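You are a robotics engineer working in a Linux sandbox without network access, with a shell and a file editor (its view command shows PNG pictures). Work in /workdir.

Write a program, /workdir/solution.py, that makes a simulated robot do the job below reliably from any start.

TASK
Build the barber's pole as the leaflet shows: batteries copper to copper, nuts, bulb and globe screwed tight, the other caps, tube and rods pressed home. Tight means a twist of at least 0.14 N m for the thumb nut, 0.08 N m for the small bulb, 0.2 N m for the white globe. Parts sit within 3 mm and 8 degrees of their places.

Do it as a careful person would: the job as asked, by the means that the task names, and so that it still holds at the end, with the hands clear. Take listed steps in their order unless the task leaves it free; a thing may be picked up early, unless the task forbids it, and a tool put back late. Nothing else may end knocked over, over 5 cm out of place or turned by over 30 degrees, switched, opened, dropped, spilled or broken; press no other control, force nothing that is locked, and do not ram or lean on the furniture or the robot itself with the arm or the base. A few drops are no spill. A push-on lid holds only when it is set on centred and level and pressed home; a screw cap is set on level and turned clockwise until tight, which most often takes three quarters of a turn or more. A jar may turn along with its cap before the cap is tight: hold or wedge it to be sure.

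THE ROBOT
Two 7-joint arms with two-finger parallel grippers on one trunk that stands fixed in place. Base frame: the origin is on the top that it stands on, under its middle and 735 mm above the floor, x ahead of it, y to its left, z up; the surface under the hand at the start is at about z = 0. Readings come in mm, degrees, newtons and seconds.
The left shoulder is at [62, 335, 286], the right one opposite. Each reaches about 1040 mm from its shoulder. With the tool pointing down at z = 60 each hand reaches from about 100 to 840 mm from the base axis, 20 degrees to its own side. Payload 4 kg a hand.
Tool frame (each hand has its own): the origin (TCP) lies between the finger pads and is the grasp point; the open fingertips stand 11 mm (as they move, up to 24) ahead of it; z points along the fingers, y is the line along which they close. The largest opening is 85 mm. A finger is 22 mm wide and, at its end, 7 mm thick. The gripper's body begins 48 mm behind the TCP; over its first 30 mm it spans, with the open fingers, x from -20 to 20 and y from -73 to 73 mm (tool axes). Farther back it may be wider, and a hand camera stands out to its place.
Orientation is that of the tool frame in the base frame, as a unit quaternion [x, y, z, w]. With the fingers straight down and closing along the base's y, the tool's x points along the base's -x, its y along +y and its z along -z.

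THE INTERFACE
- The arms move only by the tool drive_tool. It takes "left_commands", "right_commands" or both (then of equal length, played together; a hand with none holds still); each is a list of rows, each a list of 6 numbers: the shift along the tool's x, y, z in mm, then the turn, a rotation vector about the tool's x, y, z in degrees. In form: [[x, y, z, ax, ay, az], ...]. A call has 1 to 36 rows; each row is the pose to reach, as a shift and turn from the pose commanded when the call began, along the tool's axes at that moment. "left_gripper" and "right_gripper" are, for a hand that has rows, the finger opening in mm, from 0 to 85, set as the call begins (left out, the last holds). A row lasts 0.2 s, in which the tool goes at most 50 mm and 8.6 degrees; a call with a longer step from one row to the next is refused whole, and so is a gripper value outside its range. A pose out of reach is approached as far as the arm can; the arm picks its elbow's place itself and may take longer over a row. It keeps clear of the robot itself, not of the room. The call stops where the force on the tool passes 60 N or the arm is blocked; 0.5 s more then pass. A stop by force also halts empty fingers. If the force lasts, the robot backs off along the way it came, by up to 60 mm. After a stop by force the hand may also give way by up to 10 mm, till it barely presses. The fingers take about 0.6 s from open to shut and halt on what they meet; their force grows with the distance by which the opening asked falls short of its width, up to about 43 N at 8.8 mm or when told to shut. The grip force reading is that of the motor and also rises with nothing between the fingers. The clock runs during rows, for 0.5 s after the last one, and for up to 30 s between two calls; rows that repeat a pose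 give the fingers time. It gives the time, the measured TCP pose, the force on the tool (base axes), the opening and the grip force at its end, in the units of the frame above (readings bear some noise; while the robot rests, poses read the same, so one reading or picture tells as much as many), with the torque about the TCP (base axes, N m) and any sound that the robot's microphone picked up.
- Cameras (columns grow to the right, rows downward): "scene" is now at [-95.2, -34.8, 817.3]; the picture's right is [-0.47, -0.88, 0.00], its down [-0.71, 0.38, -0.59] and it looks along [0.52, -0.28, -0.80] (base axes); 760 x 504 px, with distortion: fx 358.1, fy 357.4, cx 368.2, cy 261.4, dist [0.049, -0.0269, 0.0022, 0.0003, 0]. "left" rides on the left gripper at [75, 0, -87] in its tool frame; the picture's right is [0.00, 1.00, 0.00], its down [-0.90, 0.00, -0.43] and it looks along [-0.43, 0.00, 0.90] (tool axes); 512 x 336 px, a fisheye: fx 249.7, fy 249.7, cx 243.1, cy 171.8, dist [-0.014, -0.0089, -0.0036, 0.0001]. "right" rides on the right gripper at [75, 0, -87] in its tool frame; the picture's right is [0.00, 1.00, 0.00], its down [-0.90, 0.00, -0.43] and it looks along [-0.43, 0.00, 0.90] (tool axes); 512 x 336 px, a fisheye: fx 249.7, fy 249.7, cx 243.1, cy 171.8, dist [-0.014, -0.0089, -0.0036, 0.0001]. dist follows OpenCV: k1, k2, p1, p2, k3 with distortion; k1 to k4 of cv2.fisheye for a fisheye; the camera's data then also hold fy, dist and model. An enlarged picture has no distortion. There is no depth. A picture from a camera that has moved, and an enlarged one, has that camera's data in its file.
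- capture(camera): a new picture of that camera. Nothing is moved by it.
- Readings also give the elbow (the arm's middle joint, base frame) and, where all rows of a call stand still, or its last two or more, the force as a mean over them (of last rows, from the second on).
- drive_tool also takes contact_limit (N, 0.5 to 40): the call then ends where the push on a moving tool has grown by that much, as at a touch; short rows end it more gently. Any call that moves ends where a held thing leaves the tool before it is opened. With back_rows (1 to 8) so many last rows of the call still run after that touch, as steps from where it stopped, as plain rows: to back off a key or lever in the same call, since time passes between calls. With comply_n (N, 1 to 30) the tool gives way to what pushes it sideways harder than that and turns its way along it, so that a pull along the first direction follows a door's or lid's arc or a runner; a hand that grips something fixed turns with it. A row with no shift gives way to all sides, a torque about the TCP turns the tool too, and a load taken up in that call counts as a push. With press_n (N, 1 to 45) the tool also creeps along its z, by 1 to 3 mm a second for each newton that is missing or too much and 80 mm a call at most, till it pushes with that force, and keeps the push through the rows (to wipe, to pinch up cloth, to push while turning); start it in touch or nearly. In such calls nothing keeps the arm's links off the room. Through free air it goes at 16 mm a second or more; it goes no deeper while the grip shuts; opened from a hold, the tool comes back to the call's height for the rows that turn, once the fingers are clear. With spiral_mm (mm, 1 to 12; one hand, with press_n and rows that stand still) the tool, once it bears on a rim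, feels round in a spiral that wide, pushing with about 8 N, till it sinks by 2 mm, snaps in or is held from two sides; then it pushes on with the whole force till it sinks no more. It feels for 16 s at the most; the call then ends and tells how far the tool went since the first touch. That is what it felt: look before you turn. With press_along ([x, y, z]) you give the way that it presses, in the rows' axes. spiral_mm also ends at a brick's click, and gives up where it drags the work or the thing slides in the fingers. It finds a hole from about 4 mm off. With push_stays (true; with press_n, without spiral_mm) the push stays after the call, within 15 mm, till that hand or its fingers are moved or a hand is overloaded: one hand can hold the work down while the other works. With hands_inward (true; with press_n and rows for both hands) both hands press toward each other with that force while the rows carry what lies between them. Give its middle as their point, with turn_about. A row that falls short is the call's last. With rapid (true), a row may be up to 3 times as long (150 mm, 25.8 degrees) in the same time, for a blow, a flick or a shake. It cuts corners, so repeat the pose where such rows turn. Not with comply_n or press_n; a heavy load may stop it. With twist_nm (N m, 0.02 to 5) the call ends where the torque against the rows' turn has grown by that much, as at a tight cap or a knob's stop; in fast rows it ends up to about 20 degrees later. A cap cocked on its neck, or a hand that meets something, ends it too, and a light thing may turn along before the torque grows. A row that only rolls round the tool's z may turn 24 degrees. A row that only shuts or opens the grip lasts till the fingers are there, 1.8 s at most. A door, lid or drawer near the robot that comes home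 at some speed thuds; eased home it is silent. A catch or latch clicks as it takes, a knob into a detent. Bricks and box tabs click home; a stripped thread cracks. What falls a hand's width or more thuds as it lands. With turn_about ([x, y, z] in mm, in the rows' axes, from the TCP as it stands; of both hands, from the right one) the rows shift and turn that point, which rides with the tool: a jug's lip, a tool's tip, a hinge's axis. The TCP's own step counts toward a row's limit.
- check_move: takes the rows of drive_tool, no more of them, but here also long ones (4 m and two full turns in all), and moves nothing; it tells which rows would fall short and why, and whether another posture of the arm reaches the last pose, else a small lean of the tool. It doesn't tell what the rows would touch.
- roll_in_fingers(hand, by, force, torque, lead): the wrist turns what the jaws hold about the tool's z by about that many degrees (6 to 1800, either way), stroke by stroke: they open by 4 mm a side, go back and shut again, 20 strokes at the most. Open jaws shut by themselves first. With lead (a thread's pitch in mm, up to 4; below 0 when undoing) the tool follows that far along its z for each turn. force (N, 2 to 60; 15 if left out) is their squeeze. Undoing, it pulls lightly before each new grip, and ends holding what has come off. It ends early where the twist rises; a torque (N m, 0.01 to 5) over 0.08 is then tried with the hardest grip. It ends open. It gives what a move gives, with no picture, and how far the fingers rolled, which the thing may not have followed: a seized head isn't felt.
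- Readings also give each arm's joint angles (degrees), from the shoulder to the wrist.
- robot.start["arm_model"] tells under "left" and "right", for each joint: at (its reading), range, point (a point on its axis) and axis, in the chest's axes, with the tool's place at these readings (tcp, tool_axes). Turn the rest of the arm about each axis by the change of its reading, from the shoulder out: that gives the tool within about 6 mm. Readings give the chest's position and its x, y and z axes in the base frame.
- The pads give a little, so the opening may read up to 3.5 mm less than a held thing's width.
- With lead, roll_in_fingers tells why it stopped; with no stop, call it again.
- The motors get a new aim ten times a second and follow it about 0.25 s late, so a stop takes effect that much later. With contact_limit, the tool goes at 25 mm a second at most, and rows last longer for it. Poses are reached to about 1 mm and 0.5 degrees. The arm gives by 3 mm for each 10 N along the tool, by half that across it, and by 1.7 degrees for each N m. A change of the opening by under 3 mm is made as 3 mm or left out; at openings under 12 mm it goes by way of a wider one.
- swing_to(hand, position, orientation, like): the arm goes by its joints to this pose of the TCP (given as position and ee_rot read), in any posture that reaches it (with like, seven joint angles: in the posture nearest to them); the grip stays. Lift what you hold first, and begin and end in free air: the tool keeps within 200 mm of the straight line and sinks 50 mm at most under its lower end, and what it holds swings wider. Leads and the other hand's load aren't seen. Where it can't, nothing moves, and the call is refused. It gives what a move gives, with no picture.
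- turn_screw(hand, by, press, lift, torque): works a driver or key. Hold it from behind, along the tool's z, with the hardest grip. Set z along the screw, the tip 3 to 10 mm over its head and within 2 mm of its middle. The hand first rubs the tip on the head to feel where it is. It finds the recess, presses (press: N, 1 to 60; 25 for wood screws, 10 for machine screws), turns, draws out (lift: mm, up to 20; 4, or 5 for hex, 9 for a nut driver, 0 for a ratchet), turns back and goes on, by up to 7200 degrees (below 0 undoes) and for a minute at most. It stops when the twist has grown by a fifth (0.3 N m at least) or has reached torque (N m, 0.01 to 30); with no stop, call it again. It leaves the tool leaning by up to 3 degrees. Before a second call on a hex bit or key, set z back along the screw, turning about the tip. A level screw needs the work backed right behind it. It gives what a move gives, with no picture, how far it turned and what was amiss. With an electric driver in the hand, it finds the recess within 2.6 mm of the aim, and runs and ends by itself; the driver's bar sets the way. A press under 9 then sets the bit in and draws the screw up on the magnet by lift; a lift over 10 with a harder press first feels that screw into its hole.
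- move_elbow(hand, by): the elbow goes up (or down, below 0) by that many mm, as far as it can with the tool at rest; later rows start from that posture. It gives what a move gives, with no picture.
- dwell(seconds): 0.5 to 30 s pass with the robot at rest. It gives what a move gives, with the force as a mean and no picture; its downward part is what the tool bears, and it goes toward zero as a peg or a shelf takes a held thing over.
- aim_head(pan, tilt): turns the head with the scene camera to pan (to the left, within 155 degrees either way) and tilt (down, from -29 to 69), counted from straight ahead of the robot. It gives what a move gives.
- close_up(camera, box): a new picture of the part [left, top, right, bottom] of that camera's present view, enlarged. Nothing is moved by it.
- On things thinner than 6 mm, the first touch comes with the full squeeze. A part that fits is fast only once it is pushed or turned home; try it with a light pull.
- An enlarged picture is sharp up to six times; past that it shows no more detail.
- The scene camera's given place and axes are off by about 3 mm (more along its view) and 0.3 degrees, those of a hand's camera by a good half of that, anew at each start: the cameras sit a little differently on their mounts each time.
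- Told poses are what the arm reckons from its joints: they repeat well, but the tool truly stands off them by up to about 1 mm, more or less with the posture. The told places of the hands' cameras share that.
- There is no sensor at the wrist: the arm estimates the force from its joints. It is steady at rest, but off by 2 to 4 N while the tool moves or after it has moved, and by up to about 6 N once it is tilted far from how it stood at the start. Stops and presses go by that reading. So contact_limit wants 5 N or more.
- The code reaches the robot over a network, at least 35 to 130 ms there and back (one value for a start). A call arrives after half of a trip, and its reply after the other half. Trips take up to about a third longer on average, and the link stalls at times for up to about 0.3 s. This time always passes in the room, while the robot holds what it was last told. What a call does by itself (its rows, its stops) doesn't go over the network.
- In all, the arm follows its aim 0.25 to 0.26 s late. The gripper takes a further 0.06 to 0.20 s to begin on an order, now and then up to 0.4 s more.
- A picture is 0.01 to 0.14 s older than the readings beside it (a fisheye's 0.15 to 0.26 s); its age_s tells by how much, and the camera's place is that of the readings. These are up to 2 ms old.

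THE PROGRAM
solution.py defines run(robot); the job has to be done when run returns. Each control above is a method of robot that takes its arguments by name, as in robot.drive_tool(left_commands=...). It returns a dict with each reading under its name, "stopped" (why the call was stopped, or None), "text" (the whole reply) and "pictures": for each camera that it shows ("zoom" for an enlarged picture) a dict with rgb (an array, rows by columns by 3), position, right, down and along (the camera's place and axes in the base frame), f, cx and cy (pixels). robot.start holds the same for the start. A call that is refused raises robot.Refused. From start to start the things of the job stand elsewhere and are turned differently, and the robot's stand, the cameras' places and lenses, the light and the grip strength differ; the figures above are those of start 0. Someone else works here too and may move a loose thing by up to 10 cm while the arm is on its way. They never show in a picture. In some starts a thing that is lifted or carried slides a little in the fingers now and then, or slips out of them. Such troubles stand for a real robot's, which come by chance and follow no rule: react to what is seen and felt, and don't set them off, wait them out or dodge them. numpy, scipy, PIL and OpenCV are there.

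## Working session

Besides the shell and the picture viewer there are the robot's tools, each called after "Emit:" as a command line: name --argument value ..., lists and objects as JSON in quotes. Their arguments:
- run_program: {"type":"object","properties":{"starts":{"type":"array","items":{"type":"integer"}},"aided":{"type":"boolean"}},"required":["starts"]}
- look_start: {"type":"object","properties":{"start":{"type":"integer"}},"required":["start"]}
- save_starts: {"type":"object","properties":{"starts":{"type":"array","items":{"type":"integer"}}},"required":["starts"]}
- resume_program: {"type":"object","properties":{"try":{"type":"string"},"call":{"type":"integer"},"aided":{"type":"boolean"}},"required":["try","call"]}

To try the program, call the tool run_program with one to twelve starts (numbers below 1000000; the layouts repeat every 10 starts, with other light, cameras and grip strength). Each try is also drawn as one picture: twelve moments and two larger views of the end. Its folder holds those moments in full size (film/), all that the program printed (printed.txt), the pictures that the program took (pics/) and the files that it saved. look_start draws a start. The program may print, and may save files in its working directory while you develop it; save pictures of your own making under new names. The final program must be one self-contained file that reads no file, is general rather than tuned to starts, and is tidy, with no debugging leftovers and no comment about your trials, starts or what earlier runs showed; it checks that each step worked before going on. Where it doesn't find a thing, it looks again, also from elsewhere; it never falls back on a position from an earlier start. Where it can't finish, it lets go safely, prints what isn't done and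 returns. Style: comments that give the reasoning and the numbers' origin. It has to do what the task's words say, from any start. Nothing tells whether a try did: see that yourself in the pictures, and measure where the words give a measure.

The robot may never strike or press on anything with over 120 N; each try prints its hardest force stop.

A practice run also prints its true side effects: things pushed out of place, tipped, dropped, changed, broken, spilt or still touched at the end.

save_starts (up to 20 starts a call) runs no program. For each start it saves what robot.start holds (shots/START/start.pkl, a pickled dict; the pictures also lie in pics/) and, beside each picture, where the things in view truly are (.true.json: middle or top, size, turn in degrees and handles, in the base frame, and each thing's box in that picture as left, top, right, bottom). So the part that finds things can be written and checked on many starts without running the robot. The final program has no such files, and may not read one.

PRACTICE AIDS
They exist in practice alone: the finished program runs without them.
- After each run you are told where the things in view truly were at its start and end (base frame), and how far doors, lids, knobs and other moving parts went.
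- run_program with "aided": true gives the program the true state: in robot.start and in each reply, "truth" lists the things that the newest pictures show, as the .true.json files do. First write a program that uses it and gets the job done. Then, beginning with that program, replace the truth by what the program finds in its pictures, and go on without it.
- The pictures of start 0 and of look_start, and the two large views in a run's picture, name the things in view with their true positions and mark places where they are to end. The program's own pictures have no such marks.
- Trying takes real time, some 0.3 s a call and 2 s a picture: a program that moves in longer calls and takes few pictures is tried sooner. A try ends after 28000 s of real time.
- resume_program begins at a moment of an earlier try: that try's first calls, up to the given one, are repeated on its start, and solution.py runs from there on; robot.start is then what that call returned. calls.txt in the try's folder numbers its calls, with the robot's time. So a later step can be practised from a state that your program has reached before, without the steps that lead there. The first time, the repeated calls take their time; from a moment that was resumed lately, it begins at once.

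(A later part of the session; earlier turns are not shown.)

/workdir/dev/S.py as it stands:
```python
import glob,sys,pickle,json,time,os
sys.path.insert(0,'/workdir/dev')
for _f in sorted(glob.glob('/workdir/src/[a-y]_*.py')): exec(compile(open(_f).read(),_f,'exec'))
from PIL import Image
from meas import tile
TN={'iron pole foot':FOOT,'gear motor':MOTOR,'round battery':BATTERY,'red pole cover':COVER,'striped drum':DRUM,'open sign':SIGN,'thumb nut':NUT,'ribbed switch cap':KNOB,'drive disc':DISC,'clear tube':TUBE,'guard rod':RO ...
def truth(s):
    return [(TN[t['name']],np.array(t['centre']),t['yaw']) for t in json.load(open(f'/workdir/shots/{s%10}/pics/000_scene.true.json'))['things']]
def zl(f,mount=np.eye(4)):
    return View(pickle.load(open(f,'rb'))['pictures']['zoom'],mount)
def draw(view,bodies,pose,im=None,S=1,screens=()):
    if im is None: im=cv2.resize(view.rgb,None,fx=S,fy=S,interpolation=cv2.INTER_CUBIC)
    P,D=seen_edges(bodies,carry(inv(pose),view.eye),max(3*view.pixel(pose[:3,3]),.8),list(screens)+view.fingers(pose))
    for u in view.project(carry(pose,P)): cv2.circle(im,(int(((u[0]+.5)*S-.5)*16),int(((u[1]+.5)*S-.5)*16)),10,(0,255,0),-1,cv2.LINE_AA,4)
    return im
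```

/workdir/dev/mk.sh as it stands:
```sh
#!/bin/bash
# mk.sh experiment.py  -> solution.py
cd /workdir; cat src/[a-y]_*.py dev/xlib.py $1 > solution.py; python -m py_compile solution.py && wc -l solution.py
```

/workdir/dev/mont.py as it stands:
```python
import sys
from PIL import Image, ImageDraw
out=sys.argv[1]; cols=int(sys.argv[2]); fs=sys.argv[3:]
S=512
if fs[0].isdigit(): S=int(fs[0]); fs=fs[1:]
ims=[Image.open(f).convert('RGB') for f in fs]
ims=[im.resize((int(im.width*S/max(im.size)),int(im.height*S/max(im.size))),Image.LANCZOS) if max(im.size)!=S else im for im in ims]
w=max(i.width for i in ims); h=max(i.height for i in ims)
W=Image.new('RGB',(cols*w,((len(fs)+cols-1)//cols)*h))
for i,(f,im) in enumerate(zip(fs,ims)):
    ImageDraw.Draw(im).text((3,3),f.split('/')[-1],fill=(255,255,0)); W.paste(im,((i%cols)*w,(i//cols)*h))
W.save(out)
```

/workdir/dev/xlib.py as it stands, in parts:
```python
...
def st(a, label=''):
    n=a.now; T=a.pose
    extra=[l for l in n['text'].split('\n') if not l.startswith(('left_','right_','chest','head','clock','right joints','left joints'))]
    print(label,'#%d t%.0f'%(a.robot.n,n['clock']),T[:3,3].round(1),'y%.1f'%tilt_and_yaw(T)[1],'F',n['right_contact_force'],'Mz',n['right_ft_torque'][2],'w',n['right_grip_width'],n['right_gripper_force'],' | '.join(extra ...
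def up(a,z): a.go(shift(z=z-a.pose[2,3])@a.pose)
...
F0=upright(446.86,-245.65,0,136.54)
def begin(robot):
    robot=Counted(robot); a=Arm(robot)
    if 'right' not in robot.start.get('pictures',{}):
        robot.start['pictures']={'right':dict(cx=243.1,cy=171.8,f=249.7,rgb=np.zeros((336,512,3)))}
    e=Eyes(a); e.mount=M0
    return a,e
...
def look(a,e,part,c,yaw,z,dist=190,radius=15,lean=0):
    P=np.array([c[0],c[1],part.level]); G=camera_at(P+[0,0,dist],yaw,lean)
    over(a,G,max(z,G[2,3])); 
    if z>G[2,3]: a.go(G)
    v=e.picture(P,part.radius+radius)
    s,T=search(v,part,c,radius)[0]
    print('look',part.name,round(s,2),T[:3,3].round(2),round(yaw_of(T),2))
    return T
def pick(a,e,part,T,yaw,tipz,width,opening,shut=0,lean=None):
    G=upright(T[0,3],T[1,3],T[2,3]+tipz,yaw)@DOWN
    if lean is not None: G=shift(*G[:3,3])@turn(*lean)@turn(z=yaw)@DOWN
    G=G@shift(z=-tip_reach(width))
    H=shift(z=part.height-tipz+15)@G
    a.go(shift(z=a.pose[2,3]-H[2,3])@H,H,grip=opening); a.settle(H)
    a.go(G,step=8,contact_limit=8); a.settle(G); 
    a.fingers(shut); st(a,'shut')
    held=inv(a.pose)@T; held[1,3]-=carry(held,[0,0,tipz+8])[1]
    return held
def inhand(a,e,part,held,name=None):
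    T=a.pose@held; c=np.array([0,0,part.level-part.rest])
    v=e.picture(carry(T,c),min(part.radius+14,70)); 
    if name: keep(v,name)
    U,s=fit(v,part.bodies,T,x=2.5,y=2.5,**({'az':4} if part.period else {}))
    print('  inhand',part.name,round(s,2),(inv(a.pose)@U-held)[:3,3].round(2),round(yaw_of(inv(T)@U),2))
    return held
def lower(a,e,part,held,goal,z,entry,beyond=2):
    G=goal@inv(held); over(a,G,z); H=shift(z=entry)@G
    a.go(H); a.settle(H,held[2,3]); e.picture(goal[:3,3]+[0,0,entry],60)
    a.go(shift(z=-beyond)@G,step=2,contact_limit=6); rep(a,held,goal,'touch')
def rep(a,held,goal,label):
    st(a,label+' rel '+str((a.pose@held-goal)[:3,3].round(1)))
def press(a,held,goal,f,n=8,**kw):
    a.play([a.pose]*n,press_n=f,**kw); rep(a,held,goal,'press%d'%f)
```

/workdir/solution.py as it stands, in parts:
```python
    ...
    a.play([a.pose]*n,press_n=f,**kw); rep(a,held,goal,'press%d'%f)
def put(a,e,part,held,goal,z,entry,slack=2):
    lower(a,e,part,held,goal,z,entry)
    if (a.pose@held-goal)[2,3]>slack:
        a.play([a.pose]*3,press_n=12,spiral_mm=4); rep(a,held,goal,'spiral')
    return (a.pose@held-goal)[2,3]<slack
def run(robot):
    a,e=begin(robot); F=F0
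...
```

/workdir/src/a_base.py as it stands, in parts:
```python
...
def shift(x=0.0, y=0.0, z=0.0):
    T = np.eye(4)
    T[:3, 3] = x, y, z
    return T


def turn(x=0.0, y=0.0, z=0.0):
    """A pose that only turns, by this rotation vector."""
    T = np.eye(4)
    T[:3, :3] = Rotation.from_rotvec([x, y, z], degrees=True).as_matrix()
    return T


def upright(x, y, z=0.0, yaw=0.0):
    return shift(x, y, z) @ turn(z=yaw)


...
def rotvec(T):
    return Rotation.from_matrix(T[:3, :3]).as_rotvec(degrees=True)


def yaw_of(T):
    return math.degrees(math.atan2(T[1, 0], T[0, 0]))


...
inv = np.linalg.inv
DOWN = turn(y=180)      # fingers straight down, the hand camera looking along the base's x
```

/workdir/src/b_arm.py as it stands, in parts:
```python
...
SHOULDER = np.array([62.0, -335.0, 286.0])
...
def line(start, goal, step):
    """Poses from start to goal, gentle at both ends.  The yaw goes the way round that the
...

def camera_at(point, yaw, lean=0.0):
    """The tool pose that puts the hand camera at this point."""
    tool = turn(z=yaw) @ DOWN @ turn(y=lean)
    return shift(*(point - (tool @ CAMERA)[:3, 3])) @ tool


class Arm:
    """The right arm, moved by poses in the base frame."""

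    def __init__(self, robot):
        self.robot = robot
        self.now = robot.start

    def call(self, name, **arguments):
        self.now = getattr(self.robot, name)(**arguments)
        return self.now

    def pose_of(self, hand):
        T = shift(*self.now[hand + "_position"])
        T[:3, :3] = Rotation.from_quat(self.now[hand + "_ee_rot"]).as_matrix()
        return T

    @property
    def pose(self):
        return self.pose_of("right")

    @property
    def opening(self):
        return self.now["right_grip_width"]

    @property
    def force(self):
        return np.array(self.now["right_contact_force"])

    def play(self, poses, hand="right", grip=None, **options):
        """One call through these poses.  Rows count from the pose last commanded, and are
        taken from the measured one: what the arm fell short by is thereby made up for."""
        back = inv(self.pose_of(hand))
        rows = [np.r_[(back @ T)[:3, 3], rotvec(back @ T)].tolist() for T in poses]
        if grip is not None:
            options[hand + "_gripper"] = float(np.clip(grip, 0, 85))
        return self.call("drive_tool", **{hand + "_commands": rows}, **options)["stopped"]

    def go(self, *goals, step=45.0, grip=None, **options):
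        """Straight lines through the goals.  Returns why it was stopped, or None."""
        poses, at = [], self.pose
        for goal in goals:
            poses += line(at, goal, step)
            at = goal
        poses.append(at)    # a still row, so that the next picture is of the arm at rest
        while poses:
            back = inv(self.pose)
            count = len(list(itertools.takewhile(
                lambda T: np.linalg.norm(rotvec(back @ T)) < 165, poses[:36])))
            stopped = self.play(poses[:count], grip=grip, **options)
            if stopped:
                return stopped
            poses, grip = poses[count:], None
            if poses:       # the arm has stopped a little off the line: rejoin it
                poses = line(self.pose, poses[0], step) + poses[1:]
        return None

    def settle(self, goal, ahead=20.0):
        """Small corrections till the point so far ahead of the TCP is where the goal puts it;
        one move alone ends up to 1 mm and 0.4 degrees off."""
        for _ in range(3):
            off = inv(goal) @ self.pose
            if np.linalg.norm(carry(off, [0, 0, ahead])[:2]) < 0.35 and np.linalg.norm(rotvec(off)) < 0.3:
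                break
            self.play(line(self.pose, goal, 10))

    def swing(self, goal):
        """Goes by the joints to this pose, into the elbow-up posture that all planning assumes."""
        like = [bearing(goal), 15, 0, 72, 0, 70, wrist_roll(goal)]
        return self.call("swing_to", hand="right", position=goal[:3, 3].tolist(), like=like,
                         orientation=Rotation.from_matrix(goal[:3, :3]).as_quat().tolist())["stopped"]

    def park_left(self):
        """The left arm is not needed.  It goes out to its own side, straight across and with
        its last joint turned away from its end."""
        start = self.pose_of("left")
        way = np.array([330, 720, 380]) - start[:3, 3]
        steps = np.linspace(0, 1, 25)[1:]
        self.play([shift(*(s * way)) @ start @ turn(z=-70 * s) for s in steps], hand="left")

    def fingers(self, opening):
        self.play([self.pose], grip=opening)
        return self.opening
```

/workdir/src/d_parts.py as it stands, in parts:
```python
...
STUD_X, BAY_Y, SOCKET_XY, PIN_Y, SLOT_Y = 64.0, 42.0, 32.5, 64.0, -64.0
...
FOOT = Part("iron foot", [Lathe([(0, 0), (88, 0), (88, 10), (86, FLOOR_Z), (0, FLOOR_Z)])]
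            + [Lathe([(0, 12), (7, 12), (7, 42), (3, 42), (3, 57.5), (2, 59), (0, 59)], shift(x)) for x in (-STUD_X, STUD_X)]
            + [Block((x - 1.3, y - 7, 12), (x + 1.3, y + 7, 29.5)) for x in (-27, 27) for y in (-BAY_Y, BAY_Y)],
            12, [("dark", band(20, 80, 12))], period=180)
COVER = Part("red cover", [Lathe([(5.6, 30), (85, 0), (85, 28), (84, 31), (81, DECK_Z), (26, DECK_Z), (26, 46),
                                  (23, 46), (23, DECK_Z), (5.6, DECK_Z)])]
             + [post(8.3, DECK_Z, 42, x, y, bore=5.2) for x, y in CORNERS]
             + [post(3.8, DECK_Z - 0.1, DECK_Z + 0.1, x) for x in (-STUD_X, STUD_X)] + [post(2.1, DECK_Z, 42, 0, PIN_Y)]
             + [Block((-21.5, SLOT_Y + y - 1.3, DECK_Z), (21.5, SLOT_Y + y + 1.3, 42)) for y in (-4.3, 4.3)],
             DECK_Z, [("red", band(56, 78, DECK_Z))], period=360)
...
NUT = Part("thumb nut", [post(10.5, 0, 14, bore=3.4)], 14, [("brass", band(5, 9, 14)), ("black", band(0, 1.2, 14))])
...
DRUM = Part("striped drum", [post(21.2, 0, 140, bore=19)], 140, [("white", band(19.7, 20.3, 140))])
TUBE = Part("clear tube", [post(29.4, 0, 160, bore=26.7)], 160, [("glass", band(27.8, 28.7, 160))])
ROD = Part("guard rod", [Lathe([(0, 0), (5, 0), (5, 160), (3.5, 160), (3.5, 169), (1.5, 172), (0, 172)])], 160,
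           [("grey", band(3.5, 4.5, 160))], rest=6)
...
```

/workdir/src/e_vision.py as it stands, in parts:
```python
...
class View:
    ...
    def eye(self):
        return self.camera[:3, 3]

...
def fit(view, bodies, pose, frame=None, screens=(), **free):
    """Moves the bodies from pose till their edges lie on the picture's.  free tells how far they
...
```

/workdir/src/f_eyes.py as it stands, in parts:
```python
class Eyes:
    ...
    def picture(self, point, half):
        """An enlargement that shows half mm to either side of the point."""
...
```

Emit:
resume_program --try "010_start0" --call 65

```text
start 0: the program ran to its end; ended at 177 s after 37 calls; force stops 0; side effects: pole motor is still touched; picture: runs/012_start0/film.png
truly, at the start (base frame, mm): iron pole foot middle [446.0, -245.0, 30.0], turned 137.0 degrees; gear motor middle [654.0, -217.0, 24.0], turned 118.0 degrees; round battery middle [654.0, -576.0, 19.0], turned 149.0 degrees; round battery middle [681.0, -531.0, 19.0], turned 149.0 degrees; red pole cover middle [573.0, -418.0, 23.0], turned 144.0 degrees; striped drum middle [285.0, -300.0, 70.0], turned 158.0 degrees; open sign middle [224.0, 88.0, 25.0], turned 123.0 degrees; thumb nut middle [642.0, -294.0, 7.0], turned 116.0 degrees; thumb nut middle [694.0, -329.0, 7.0], turned 99.0 degrees; ribbed switch cap middle [288.0, 153.0, 8.0], turned 136.0 degrees; drive disc middle [753.0, -405.0, 15.0], turned 135.0 degrees; clear tube middle [218.0, -218.0, 80.0], turned 130.0 degrees; guard rod middle [196.0, -62.0, 92.0], turned 116.0 degrees; guard rod middle [178.0, -26.0, 92.0], turned 116.0 degrees; guard rod middle [161.0, 10.0, 92.0], turned 116.0 degrees; guard rod middle [144.0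, 46.0, 92.0], turned 116.0 degrees
truly, at the end (base frame, mm): iron pole foot middle [446.0, -245.0, 30.0], turned 137.0 degrees; gear motor middle [445.0, -245.0, 36.0], turned 137.0 degrees; round battery middle [475.0, -215.0, 25.0], turned -43.0 degrees; round battery middle [417.0, -275.0, 25.0], turned 137.0 degrees; red pole cover middle [576.0, -426.0, 23.0], turned 144.0 degrees; striped drum middle [285.0, -300.0, 70.0], turned 158.0 degrees; open sign middle [224.0, 88.0, 25.0], turned 123.0 degrees; thumb nut middle [642.0, -294.0, 7.0], turned 116.0 degrees; thumb nut middle [694.0, -329.0, 7.0], turned 99.0 degrees; ribbed switch cap middle [288.0, 153.0, 8.0], turned 136.0 degrees; drive disc middle [753.0, -405.0, 15.0], turned 135.0 degrees; clear tube middle [218.0, -218.0, 80.0], turned 130.0 degrees; guard rod middle [196.0, -62.0, 92.0], turned 116.0 degrees; guard rod middle [178.0, -26.0, 92.0], turned 116.0 degrees; guard rod middle [161.0, 10.0, 92.0], turned 116.0 degrees; guard rod middle [144.0, 46.0, 92.0], turned 116.0 degrees
look motor 0.81 [ 655.48 -218.52    0.  ] 118.36
shut #5 t117 [ 655.9 -218.6   36.9] y-151.6 F [-0.7, -2.9, 0.9] Mz 0.18 w 32.9 42.7 
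  inhand motor 0.72 [0.58 0.57 0.  ] -0.36
touch rel [ 0.2 -0.5  6.7] #12 t125 [ 447.3 -245.9   55.6] y-133.7 F [-0.2, -0.4, 2.0] Mz 0.1 w 32.9 42.8 stopped in row 7 (right hand): TOUCH
spiral rel [-1.   1.  -0.1] #13 t130 [ 446.  -244.6   48.8] y-132.6 F [-1.6, -2.2, 0.9] Mz 0.13 w 32.9 42.7 the right tool went since the first touch: [-1.2, 0.8, -6.9] | stopped in row 3 (right hand): it sank and bears again, or is held from two sides; the commanded pose is now the measured one
look red cover 0.64 [ 574.52 -419.04    0.  ] 144.15
shut #27 t148 [ 574.7 -418.9   55. ] y-125.4 F [0.5, 0.4, 2.1] Mz -0.02 w 52.1 42.4 
lifted #28 t149 [ 574.3 -418.8  129.8] y-125.5 F [1.1, -0.2, 2.0] Mz 0.19 w 5.6 2.6 stopped in row 4 (right hand): the held thing left the tool; the commanded pose is now the measured one
  inhand red cover 0.12 [1.64 0.47 0.01] 1.19
touch rel [-0.2  0.1 17.3] #36 t160 [ 446.8 -245.3   84.3] y-133.2 F [1.2, -2.2, 1.5] Mz 0.23 w 0.0 32.7 stopped in row 20 (right hand): TOUCH
spiral rel [ 0.5 -1.5 17.2] #37 t177 [ 447.  -247.    84.2] y-133.2 F [3.5, -0.1, 9.9] Mz 0.13 w 0.0 22.2 the right tool went since the first touch: [0.1, -1.9, 0.1]
```

```bash
cd /workdir; ls runs/012_start0/film runs/012_start0/pics | tr '\n' ' '; python dev/mont.py pics/a.png 4 400 $(ls runs/012_start0/pics/*zoom.png | tail -4)
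cat > x/e4.py <<'E'
def run(robot):
    a,e=begin(robot)
    a.go(upright(446,-245,200,200)@DOWN)
    # commanded pose is unknown up to a constant: track its changes
    C=a.pose.copy()
    def mv(*steps,**kw):
        nonlocal C
        rows=[]; 
        for d in steps:
            D=inv(C)@shift(*d)@C; rows.append(list(map(float,D[:3,3]))+[0,0,0])
        a.call('drive_tool',right_commands=rows,**kw); C=shift(*steps[-1])@C
        print(steps[-1],len(steps),kw or '',(a.pose-C)[:3,3].round(2),rotvec(a.pose@inv(C)).round(2),a.now['right_contact_force'])
    z=(0,0,0)
    mv(z); mv(z,z,z)
    for k in range(3): mv((0,0,-10),(0,0,-20))
    for k in range(3): mv((0,0,-2),(0,0,-4),(0,0,-6),contact_limit=6)
    mv(z)
    for d in ((.5,0,0),(.5,0,0),(-.5,0,0),(-.5,0,0),(0,.5,0),(0,.5,0),(0,-.5,0),(0,-.5,0),(0,1,-3),(0,-1,-3),(1,0,-3),(-1,0,-3),(0,0,10),(0,0,10),(0,0,-10),(0,0,-10),(30,0,0),(0,0,-5),(0,0,-5),(-30,0,0),(0,0,-5),(0,0,-5),(0,30,0),(0,0,-5),(0,0,-5),(0,-30,0),(0,0,-5),(0,0,-5)): mv(d)
E
dev/mk.sh x/e4.py
```

```text
runs/012_start0/film: 00_74s.png 01_82s.png 02_88s.png 03_104s.png 04_110s.png 05_117s.png 06_123s.png 07_130s.png 08_139s.png 09_159s.png 10_177s.png 11_177s.png  runs/012_start0/pics: 086_zoom.json 086_zoom.png 092_zoom.json 092_zoom.png 096_zoom.json 096_zoom.png 103_zoom.json 103_zoom.png 105_zoom.json 105_zoom.png 118_zoom.json 118_zoom.png 124_zoom.json 124_zoom.png 806 solution.py
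```

View /workdir/pics/a.png

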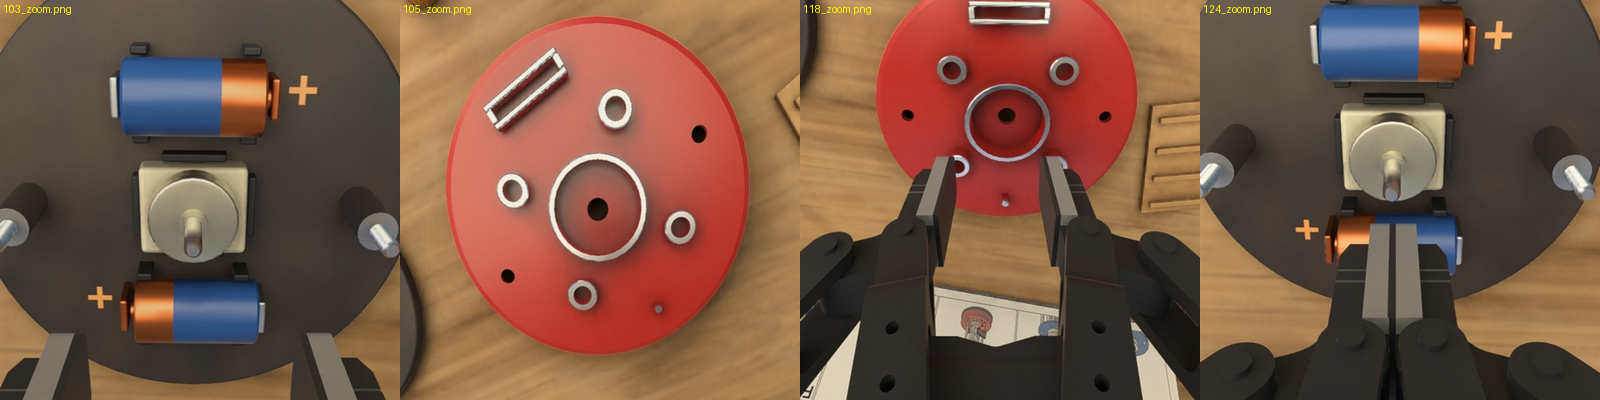

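Emit:
resume_program --try "009_start0" --call 12

```text
start 0: the program ran to its end; ended at 68 s after 38 calls; force stops 0; side effects: none; picture: runs/013_start0/film.png
truly, at the start (base frame, mm): iron pole foot middle [446.0, -245.0, 30.0], turned 137.0 degrees; gear motor middle [654.0, -217.0, 24.0], turned 118.0 degrees; round battery middle [654.0, -576.0, 19.0], turned 149.0 degrees; round battery middle [681.0, -531.0, 19.0], turned 149.0 degrees; red pole cover middle [573.0, -418.0, 23.0], turned 144.0 degrees; striped drum middle [285.0, -300.0, 70.0], turned 158.0 degrees; open sign middle [224.0, 88.0, 25.0], turned 123.0 degrees; thumb nut middle [642.0, -294.0, 7.0], turned 116.0 degrees; thumb nut middle [694.0, -329.0, 7.0], turned 99.0 degrees; ribbed switch cap middle [288.0, 153.0, 8.0], turned 136.0 degrees; drive disc middle [753.0, -405.0, 15.0], turned 135.0 degrees; clear tube middle [218.0, -218.0, 80.0], turned 130.0 degrees; guard rod middle [196.0, -62.0, 92.0], turned 116.0 degrees; guard rod middle [178.0, -26.0, 92.0], turned 116.0 degrees; guard rod middle [161.0, 10.0, 92.0], turned 116.0 degrees; guard rod middle [144.0, 46.0, 92.0], turned 116.0 degrees
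truly, at the end (base frame, mm): iron pole foot middle [446.0, -245.0, 30.0], turned 137.0 degrees; gear motor middle [654.0, -217.0, 24.0], turned 118.0 degrees; round battery middle [654.0, -576.0, 19.0], turned 149.0 degrees; round battery middle [681.0, -531.0, 19.0], turned 149.0 degrees; red pole cover middle [573.0, -418.0, 23.0], turned 144.0 degrees; striped drum middle [285.0, -300.0, 70.0], turned 158.0 degrees; open sign middle [224.0, 88.0, 25.0], turned 123.0 degrees; thumb nut middle [642.0, -294.0, 7.0], turned 116.0 degrees; thumb nut middle [694.0, -329.0, 7.0], turned 99.0 degrees; ribbed switch cap middle [288.0, 153.0, 8.0], turned 136.0 degrees; clear tube middle [218.0, -218.0, 80.0], turned 130.0 degrees; guard rod middle [196.0, -62.0, 92.0], turned 116.0 degrees; guard rod middle [178.0, -26.0, 92.0], turned 116.0 degrees; guard rod middle [161.0, 10.0, 92.0], turned 116.0 degrees; guard rod middle [144.0, 46.0, 92.0], turned 116.0 degrees; blue crown middle [388.0, -67.0, 16.0], turned 138.0 degrees
 [-0.9, 0.4, 1.1]
(0, 0, 0) 3  [ 0.  -0.1 -0.1] [-0.    0.    0.11] [-0.9, 0.4, 1.0]
(0, 0, -20) 2  [-0.4 -0.9 -0.5] [0.11 0.02 0.11] [-0.1, -0.4, 0.6]
(0, 0, -20) 2  [-0.2 -0.8  0.3] [-0.    0.    0.11] [1.4, -1.1, 0.5]
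(0, 0, -20) 2  [-0.6 -0.3 -0.6] [0.09 0.13 0.23] [0.6, -2.2, -0.6]
(0, 0, -6) 3 {'contact_limit': 6} [ 0.  -0.5 -0.4] [0.09 0.13 0.11] [0.6, 0.3, 0.2]
(0, 0, -6) 3 {'contact_limit': 6} [ 0.  -1.  -0.2] [-0.    0.    0.11] [-0.5, 1.7, 0.0]
(0, 0, -6) 3 {'contact_limit': 6} [ 0.2 -1.1 -0.4] [0.11 0.02 0.11] [-0.9, 1.1, -0.6]
(0, 0, 0) 1  [ 0.3 -1.1 -0.1] [-0.    0.    0.11] [-0.8, 1.1, -0.8]
(0.5, 0, 0) 1  [-0.2 -1.1 -0.1] [-0.    0.    0.11] [-0.8, 1.1, -0.7]
(0.5, 0, 0) 1  [-0.3 -0.2  0. ] [-0.    0.    0.11] [0.5, -1.0, 0.6]
(-0.5, 0, 0) 1  [ 0.2 -0.3  0. ] [-0.    0.    0.11] [0.5, -0.9, 0.5]
(-0.5, 0, 0) 1  [ 0.3 -1.2 -0.3] [0.11 0.02 0.11] [0.6, -0.1, 0.7]
(0, 0.5, 0) 1  [-0.1 -0.3 -0.3] [-0.    0.    0.11] [0.1, 0.9, 0.2]
(0, 0.5, 0) 1  [-0.1 -0.9 -0.3] [-0.    0.    0.11] [0.1, 1.0, 0.3]
(0, -0.5, 0) 1  [-0.1 -0.3 -0.4] [-0.    0.    0.11] [0.1, 0.9, 0.3]
(0, -0.5, 0) 1  [ 0.  -0.9 -0.5] [0.11 0.02 0.11] [-0.2, 0.3, 0.8]
(0, 1, -3) 1  [-0.6 -0.8  0. ] [0.11 0.02 0.11] [-0.6, 0.3, 0.6]
(0, -1, -3) 1  [ 0.2 -0.3 -0.1] [0.11 0.02 0.11] [1.0, 0.9, 1.2]
(1, 0, -3) 1  [ 0.  -0.8  0. ] [0.11 0.02 0.11] [-0.6, -0.5, 1.1]
(-1, 0, -3) 1  [ 0.2 -0.8 -0.5] [0.11 0.02 0.11] [0.9, -1.6, 1.4]
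(0, 0, 10) 1  [ 0.2 -0.5 -0.1] [-0.    0.    0.11] [-0.2, -0.1, -0.4]
(0, 0, 10) 1  [-0.4 -0.7  0.3] [ 0.02 -0.11  0.11] [0.7, -0.6, -1.2]
(0, 0, -10) 1  [-0.4 -1.  -0.2] [-0.    0.    0.11] [-1.3, 0.3, 0.1]
(0, 0, -10) 1  [-0.3 -0.4  0. ] [0.11 0.02 0.11] [-1.6, -0.7, 1.4]
(30, 0, 0) 1  [-0.6 -0.5  0. ] [0.09 0.13 0.11] [0.2, -1.4, 0.4]
(0, 0, -5) 1  [-0.1 -0.3  0. ] [0.11 0.02 0.11] [0.0, -1.9, 0.9]
(0, 0, -5) 1  [-0.4 -0.8 -0.3] [-0.    0.    0.11] [0.4, -0.1, 0.7]
(-30, 0, 0) 1  [ 0.1 -1.1  0. ] [ 0.02 -0.11  0.11] [0.9, 0.4, 2.2]
(0, 0, -5) 1  [ 0.  -1.  -0.1] [0.09 0.13 0.11] [0.3, 1.2, 1.8]
(0, 0, -5) 1  [-0.1 -0.4  0. ] [-0.    0.    0.11] [1.2, -1.2, 0.8]
(0, 30, 0) 1  [-0.6 -0.8 -0.1] [-0.    0.    0.11] [1.4, -0.5, 0.1]
(0, 0, -5) 1  [-0.2 -0.7 -0.3] [0.11 0.02 0.11] [-0.2, -0.8, 1.2]
(0, 0, -5) 1  [-0.4 -0.7 -0.4] [0.11 0.02 0.11] [-0.6, 0.3, 1.2]
(0, -30, 0) 1  [ 0.4 -1.  -0.3] [ 0.13 -0.09  0.11] [-1.3, 0.1, -1.0]
(0, 0, -5) 1  [ 0.2 -0.8  0.1] [0.11 0.02 0.11] [-0.4, -0.8, 0.1]
(0, 0, -5) 1  [-0.1 -0.9 -0.6] [-0.    0.    0.11] [-0.3, 0.1, 0.9]
```

```bash
cd /workdir; cat > x/e5.py <<'E'
def run(robot):
    a,e=begin(robot); st(a,'start')
    e.picture(a.pose[:3,3],45)
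    for k in range(6):
        a.go(shift(z=12)@a.pose,step=4); st(a,'lift')
        if a.now['stopped']: break
    e.picture(a.pose[:3,3],45)
    for k in range(6):
        a.go(shift(z=60*(-1)**k)@a.pose); st(a,'fast')
        if a.now['stopped']: break
E
dev/mk.sh x/e5.py; sed -n '86,93p' runs/012_start0/calls.txt
```

```text
798 solution.py
86 140.8 s drive_tool
87 141.6 s drive_tool
88 143.6 s drive_tool
89 144.3 s drive_tool
90 145.1 s drive_tool
91 145.9 s drive_tool
92 147.6 s drive_tool
93 148.9 s drive_tool
```

Emit:
resume_program --try "012_start0" --call 92

```text
start 0: the program ran to its end; ended at 166 s after 14 calls; force stops 0; side effects: pole cover is still touched; picture: runs/014_start0/film.png
truly, at the start (base frame, mm): iron pole foot middle [446.0, -245.0, 30.0], turned 137.0 degrees; gear motor middle [654.0, -217.0, 24.0], turned 118.0 degrees; round battery middle [654.0, -576.0, 19.0], turned 149.0 degrees; round battery middle [681.0, -531.0, 19.0], turned 149.0 degrees; red pole cover middle [573.0, -418.0, 23.0], turned 144.0 degrees; striped drum middle [285.0, -300.0, 70.0], turned 158.0 degrees; open sign middle [224.0, 88.0, 25.0], turned 123.0 degrees; thumb nut middle [642.0, -294.0, 7.0], turned 116.0 degrees; thumb nut middle [694.0, -329.0, 7.0], turned 99.0 degrees; ribbed switch cap middle [288.0, 153.0, 8.0], turned 136.0 degrees; drive disc middle [753.0, -405.0, 15.0], turned 135.0 degrees; clear tube middle [218.0, -218.0, 80.0], turned 130.0 degrees; guard rod middle [196.0, -62.0, 92.0], turned 116.0 degrees; guard rod middle [178.0, -26.0, 92.0], turned 116.0 degrees; guard rod middle [161.0, 10.0, 92.0], turned 116.0 degrees; guard rod middle [144.0, 46.0, 92.0], turned 116.0 degrees
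truly, at the end (base frame, mm): iron pole foot middle [446.0, -245.0, 30.0], turned 137.0 degrees; gear motor middle [445.0, -245.0, 36.0], turned 137.0 degrees; round battery middle [475.0, -215.0, 25.0], turned -43.0 degrees; round battery middle [418.0, -275.0, 25.0], turned 137.0 degrees; red pole cover middle [574.0, -418.0, 95.0], turned 144.0 degrees; striped drum middle [285.0, -300.0, 70.0], turned 158.0 degrees; open sign middle [224.0, 88.0, 25.0], turned 123.0 degrees; thumb nut middle [642.0, -294.0, 7.0], turned 116.0 degrees; thumb nut middle [694.0, -329.0, 7.0], turned 99.0 degrees; ribbed switch cap middle [288.0, 153.0, 8.0], turned 136.0 degrees; drive disc middle [753.0, -405.0, 15.0], turned 135.0 degrees; clear tube middle [218.0, -218.0, 80.0], turned 130.0 degrees; guard rod middle [196.0, -62.0, 92.0], turned 116.0 degrees; guard rod middle [178.0, -26.0, 92.0], turned 116.0 degrees; guard rod middle [161.0, 10.0, 92.0], turned 116.0 degrees; guard rod middle [144.0, 46.0, 92.0], turned 116.0 degrees
start #0 t148 [ 574.6 -418.9   55. ] y-125.4 F [0.5, 0.4, 2.1] Mz -0.02 w 52.1 42.4 
lift #2 t149 [ 574.8 -419.    67.3] y-125.4 F [1.0, 0.2, 0.3] Mz 0.1 w 52.1 42.3 
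lift #3 t151 [ 574.4 -419.    78.7] y-125.4 F [0.7, 0.7, -0.8] Mz -0.01 w 52.1 42.7 
lift #4 t152 [ 575.  -418.3   90.9] y-125.4 F [-0.4, -0.8, -1.2] Mz 0.07 w 52.1 43.0 
lift #5 t154 [ 574.6 -418.3  103.2] y-125.4 F [-2.8, -0.2, -1.0] Mz 0.04 w 52.1 42.7 
lift #6 t156 [ 574.3 -418.3  115.1] y-125.4 F [1.8, -0.3, -1.2] Mz -0.06 w 52.1 42.4 
lift #7 t157 [ 574.3 -418.5  127. ] y-125.4 F [0.3, 0.6, -2.0] Mz -0.02 w 52.1 42.7 
fast #9 t159 [ 574.2 -418.3  187.7] y-125.4 F [1.8, -0.7, -2.0] Mz 0.05 w 52.1 42.6 
fast #10 t160 [ 574.7 -418.6  126.4] y-125.5 F [1.3, 2.4, -1.1] Mz 0.24 w 52.1 42.6 
fast #11 t161 [ 574.7 -418.5  187. ] y-125.5 F [-1.2, -1.1, -0.4] Mz 0.04 w 52.1 42.4 
fast #12 t163 [ 573.7 -418.6  126.5] y-125.4 F [0.4, 0.9, -2.4] Mz 0.02 w 52.1 42.5 
fast #13 t164 [ 574.1 -418.4  187. ] y-125.5 F [0.7, -0.7, -1.1] Mz 0.17 w 52.1 43.1 
fast #14 t166 [ 573.9 -418.4  126.7] y-125.4 F [1.0, -0.5, 0.1] Mz 0.13 w 52.1 42.4
```

```bash
cd /workdir; python - <<'E'
p='src/b_arm.py'; s=open(p).read()
a=s.index('class Arm:'); b=s.index('    def swing(')
s=s[:a]+'''class Arm:
    """The right arm, moved by poses in the base frame."""

    def __init__(self, robot):
        self.robot = robot
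        self.now = robot.start
        self.aim = self.pose        # the pose last commanded, from which rows count

    def call(self, name, **arguments):
        self.now = getattr(self.robot, name)(**arguments)
        self.aim = self.pose
        return self.now["stopped"]

    def pose_of(self, hand):
        T = shift(*self.now[hand + "_position"])
        T[:3, :3] = Rotation.from_quat(self.now[hand + "_ee_rot"]).as_matrix()
        return T

    @property
    def pose(self):
        return self.pose_of("right")

    @property
    def opening(self):
        return self.now["right_grip_width"]

    @property
    def force(self):
        return np.array(self.now["right_contact_force"])

    def play(self, poses, grip=None, **options):
        """One call through these poses.  Returns why it was stopped, or None."""
        if grip is not None:
            options["right_gripper"] = float(np.clip(grip, 0, 85))
        stopped = self.call("drive_tool", right_commands=rows_from(self.aim, poses), **options)
        if not stopped and "press_n" not in options and "comply_n" not in options:
            # The arm ends 0.3 mm off its aim at random, and the aim that rows add up to drifts
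            # as much: the middle of the two is the best guess.
            off = inv(poses[-1]) @ self.pose
            if np.linalg.norm(off[:3, 3]) < 3:
                self.aim = poses[-1] @ shift(*off[:3, 3] / 2) @ turn(*rotvec(off) / 2)
        return stopped

    def go(self, *goals, step=45.0, grip=None, **options):
        """Straight lines through the goals.  Returns why it was stopped, or None."""
        poses, at = [], self.aim
        for goal in goals:
            poses += line(at, goal, step)
            at = goal
        while poses:
            back = inv(self.aim)
            count = len(list(itertools.takewhile(
                lambda T: np.linalg.norm(rotvec(back @ T)) < 165, poses[:36])))
            stopped = self.play(poses[:count], grip=grip, **options)
            if stopped:
                return stopped
            poses, grip = poses[count:], None
            if poses:       # the arm has stopped a little off the line: rejoin it
                poses = line(self.aim, poses[0], step) + poses[1:]
        return None

'''+s[b:]
s=s.replace('''as_quat().tolist())["stopped"]''','''as_quat().tolist())''')
s=s.replace('''self.play([shift(*(s * way)) @ start @ turn(z=-70 * s) for s in steps], hand="left")''','''self.call("drive_tool", left_commands=rows_from(start, [shift(*(s * way)) @ start @ turn(z=-70 * s) for s in steps]))''')
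s=s.replace("self.play([self.pose], grip=opening)","self.play([self.aim], grip=opening)")
s=s.replace('''def camera_at(''','''def rows_from(start, poses):
    return [np.r_[T[:3, 3], rotvec(T)].tolist() for T in inv(start) @ np.array(poses)]


def camera_at(''')
open(p,'w').write(s)
p='dev/xlib.py'; s=open(p).read()
s=s.replace("; a.settle(H,held[2,3])","").replace("; a.settle(H)","").replace("; a.settle(G)","")
s=s.replace("a.go(H); e.picture(goal[:3,3]+[0,0,entry],60)","a.go(shift(z=10)@H); e.picture(goal[:3,3]+[0,0,entry],60); a.go(H)")
s=s.replace("a.play([a.pose]*n,","a.play([a.aim]*n,")
s=s.replace("    v=e.picture(P,part.radius+radius)","    a.play([a.aim]); v=e.picture(P,part.radius+radius)")
s+='''def put(a,e,part,held,goal,z,entry,slack=2):
    lower(a,e,part,held,goal,z,entry)
    if (a.pose@held-goal)[2,3]>slack:
        a.play([a.aim]*3,press_n=12,spiral_mm=4); rep(a,held,goal,'spiral')
    return (a.pose@held-goal)[2,3]<slack
'''
open(p,'w').write(s)
E
cat > x/e2.py <<'E'
def run(robot):
    a,e=begin(robot); F=F0; goal=F@shift(z=12)
    held=inv(upright(574.6,-418.9,55.0,-125.4)@DOWN)@upright(574.52,-419.04,0,144.15); held[1,3]=0
    held=inhand(a,e,COVER,held)
    if not put(a,e,COVER,held,goal,130,50): return
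    press(a,held,goal,15); a.fingers(66); up(a,150)
    a.go(camera_at(F[:3,3]+[0,0,330],200)); v=e.picture(F[:3,3]+[0,0,45],95)
    C,s=fit(v,COVER.bodies,goal,x=2,y=2,z=3,az=2); print('cover',s,C[:3,3],yaw_of(C))
    T=look(a,e,NUT,(642,-294),200,150)
    held=pick(a,e,NUT,T,180,2.5,21.5,36); up(a,110); held=inhand(a,e,NUT,held,'nut')
    goal=F@shift(-STUD_X,0,45); goal[:3,:3]=np.eye(3)
    lower(a,e,NUT,held,goal,130,17); e.picture(goal[:3,3]+[0,0,10],30)
    press(a,held,goal,8)
    print(a.now['right_joint angles'])
    for k in range(8):
        a.play([a.aim@turn(z=15*i) for i in (1,2)],press_n=6,twist_nm=0.2); rep(a,held,goal,'turn')
        if a.now['stopped']: break
    e.picture(goal[:3,3]+[0,0,10],30)
E
dev/mk.sh x/e2.py
```

```text
811 solution.py
```

Emit:
resume_program --try "014_start0" --call 99

```text
start 0: the program ran to its end; ended at 183 s after 7 calls; force stops 0; side effects: pole motor is still touched; picture: runs/015_start0/film.png
truly, at the start (base frame, mm): iron pole foot middle [446.0, -245.0, 30.0], turned 137.0 degrees; gear motor middle [654.0, -217.0, 24.0], turned 118.0 degrees; round battery middle [654.0, -576.0, 19.0], turned 149.0 degrees; round battery middle [681.0, -531.0, 19.0], turned 149.0 degrees; red pole cover middle [573.0, -418.0, 23.0], turned 144.0 degrees; striped drum middle [285.0, -300.0, 70.0], turned 158.0 degrees; open sign middle [224.0, 88.0, 25.0], turned 123.0 degrees; thumb nut middle [642.0, -294.0, 7.0], turned 116.0 degrees; thumb nut middle [694.0, -329.0, 7.0], turned 99.0 degrees; ribbed switch cap middle [288.0, 153.0, 8.0], turned 136.0 degrees; drive disc middle [753.0, -405.0, 15.0], turned 135.0 degrees; clear tube middle [218.0, -218.0, 80.0], turned 130.0 degrees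; guard rod middle [196.0, -62.0, 92.0], turned 116.0 degrees; guard rod middle [178.0, -26.0, 92.0], turned 116.0 degrees; guard rod middle [161.0, 10.0, 92.0], turned 116.0 degrees; guard rod middle [144.0, 46.0, 92.0], turned 116.0 degrees
truly, at the end (base frame, mm): iron pole foot middle [446.0, -245.0, 30.0], turned 137.0 degrees; gear motor middle [447.0, -243.0, 37.0], turned 137.0 degrees; round battery middle [475.0, -215.0, 25.0], turned -43.0 degrees; round battery middle [418.0, -275.0, 25.0], turned 137.0 degrees; red pole cover middle [576.0, -420.0, 23.0], turned 144.0 degrees; striped drum middle [285.0, -300.0, 70.0], turned 158.0 degrees; open sign middle [224.0, 88.0, 25.0], turned 123.0 degrees; thumb nut middle [642.0, -294.0, 7.0], turned 116.0 degrees; thumb nut middle [694.0, -329.0, 7.0], turned 99.0 degrees; ribbed switch cap middle [288.0, 153.0, 8.0], turned 136.0 degrees; drive disc middle [753.0, -405.0, 15.0], turned 135.0 degrees; clear tube middle [218.0, -218.0, 80.0], turned 130.0 degrees; guard rod middle [196.0, -62.0, 92.0], turned 116.0 degrees; guard rod middle [178.0, -26.0, 92.0], turned 116.0 degrees; guard rod middle [161.0, 10.0, 92.0], turned 116.0 degrees; guard rod middle [144.0, 46.0, 92.0], turned 116.0 degrees
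  inhand red cover 0.09 [-2.55 -0.38  0.  ] -0.59
touch rel [-0.2  0.8 17.3] #6 t166 [ 446.9 -244.9   84.3] y-133.1 F [1.0, -0.6, 3.6] Mz 0.17 w 0.0 33.0 stopped in row 21 (right hand): TOUCH
spiral rel [ 0.7  4.2 18.3] #7 t183 [ 447.7 -241.4   85.3] y-133.1 F [-2.3, -1.6, 8.4] Mz 0.02 w 0.0 22.1 the right tool went since the first touch: [0.7, 3.7, 1.3]
```

```bash
cd /workdir; sed -n '90,101p' runs/014_start0/calls.txt | tr '\n' ';'; echo; sed -n '90,106p' runs/015_start0/calls.txt | tr '\n' ';'; ls runs/015_start0/film runs/015_start0/pics; python dev/mont.py pics/a.png 4 480 $(ls runs/015_start0/pics/*zoom.png) $(ls runs/015_start0/film/* | sed -n '9,10p')
```

```text
90 145.1 s drive_tool;91 145.9 s drive_tool;92 147.6 s drive_tool;93 147.6 s close_up;94 149.3 s drive_tool;95 150.8 s drive_tool;96 152.4 s drive_tool;97 154.0 s drive_tool;98 155.6 s drive_tool;99 157.2 s drive_tool;100 157.2 s close_up;101 158.6 s drive_tool;
90 145.1 s drive_tool;91 145.9 s drive_tool;92 147.6 s drive_tool;93 147.6 s close_up;94 149.3 s drive_tool;95 150.8 s drive_tool;96 152.4 s drive_tool;97 154.0 s drive_tool;98 155.3 s drive_tool;99 156.9 s drive_tool;100 157.0 s close_up;101 159.3 s drive_tool;102 160.0 s drive_tool;103 160.1 s close_up;104 160.9 s drive_tool;105 165.7 s drive_tool;106 182.8 s drive_tool;runs/015_start0/film:
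00_146s.png
01_146s.png
02_154s.png
03_154s.png
04_154s.png
05_166s.png
06_166s.png
07_183s.png
08_183s.png
09_183s.png
10_183s.png
11_183s.png

runs/015_start0/pics:
128_zoom.json
128_zoom.png
131_zoom.json
131_zoom.png
```

View /workdir/pics/a.png

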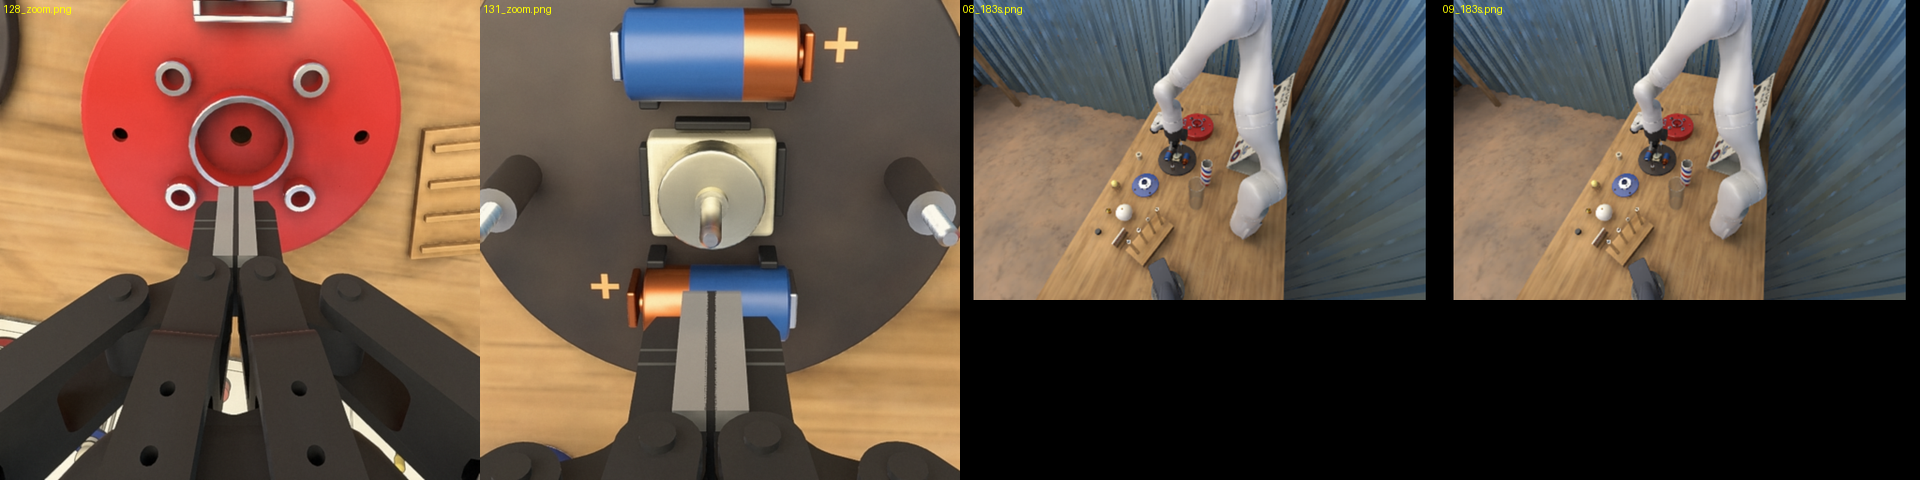

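```bash
cd /workdir/dev; python - <<'E'
from S import *
for s in range(10):
    tr=truth(s); F=[c for p,c,y in tr if p is FOOT][0]
    print(s,' '.join('%s %.0f'%(p.name.split()[-1][:4],np.hypot(*(c[:2]-SHOULDER[:2]))) for p,c,y in tr), '| drum-foot %.0f tube-foot %.0f rod-foot %.0f'%tuple(min(np.hypot(*(c-F)[:2]) for p,c,y in tr if p is q) for q in (DRUM,TUBE,ROD)))
E
```

```text
0 foot 394 moto 604 batt 639 batt 649 cove 518 drum 226 sign 453 nut 581 nut 632 cap 538 disc 695 tube 195 rod 304 rod 330 rod 359 rod 390 | drum-foot 170 tube-foot 230 rod-foot 310
1 foot 384 moto 555 batt 644 batt 667 cove 518 drum 233 sign 497 nut 618 nut 631 cap 503 disc 712 tube 124 rod 296 rod 311 rod 330 rod 351 | drum-foot 155 tube-foot 280 rod-foot 292
2 foot 377 moto 559 batt 607 batt 634 cove 495 drum 279 sign 439 nut 574 nut 628 cap 583 disc 754 tube 320 rod 201 rod 220 rod 243 rod 270 | drum-foot 165 tube-foot 278 rod-foot 266
3 foot 368 moto 597 batt 679 batt 692 cove 475 drum 228 sign 504 nut 538 nut 567 cap 562 disc 666 tube 209 rod 370 rod 394 rod 420 rod 449 | drum-foot 154 tube-foot 239 rod-foot 344
4 foot 376 moto 536 batt 629 batt 657 cove 485 drum 295 sign 516 nut 635 nut 653 cap 579 disc 690 tube 224 rod 339 rod 361 rod 387 rod 414 | drum-foot 174 tube-foot 248 rod-foot 294
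5 foot 435 moto 604 batt 715 batt 747 cove 550 drum 243 sign 377 nut 624 nut 671 cap 505 disc 667 tube 223 rod 202 rod 218 rod 239 rod 266 | drum-foot 209 tube-foot 217 rod-foot 321
6 foot 382 moto 566 batt 602 batt 636 cove 501 drum 235 sign 501 nut 617 nut 655 cap 541 disc 692 tube 305 rod 330 rod 350 rod 372 rod 397 | drum-foot 149 tube-foot 210 rod-foot 277
7 foot 350 moto 570 batt 642 batt 652 cove 457 drum 298 sign 599 nut 573 nut 606 cap 581 disc 623 tube 182 rod 357 rod 380 rod 405 rod 433 | drum-foot 193 tube-foot 176 rod-foot 298
8 foot 412 moto 552 batt 617 batt 660 cove 485 drum 237 sign 449 nut 574 nut 660 cap 545 disc 662 tube 304 rod 208 rod 214 rod 226 rod 245 | drum-foot 177 tube-foot 268 rod-foot 267
9 foot 381 moto 616 batt 682 batt 699 cove 518 drum 273 sign 463 nut 639 nut 692 cap 553 disc 734 tube 292 rod 205 rod 215 rod 232 rod 254 | drum-foot 151 tube-foot 228 rod-foot 276
```

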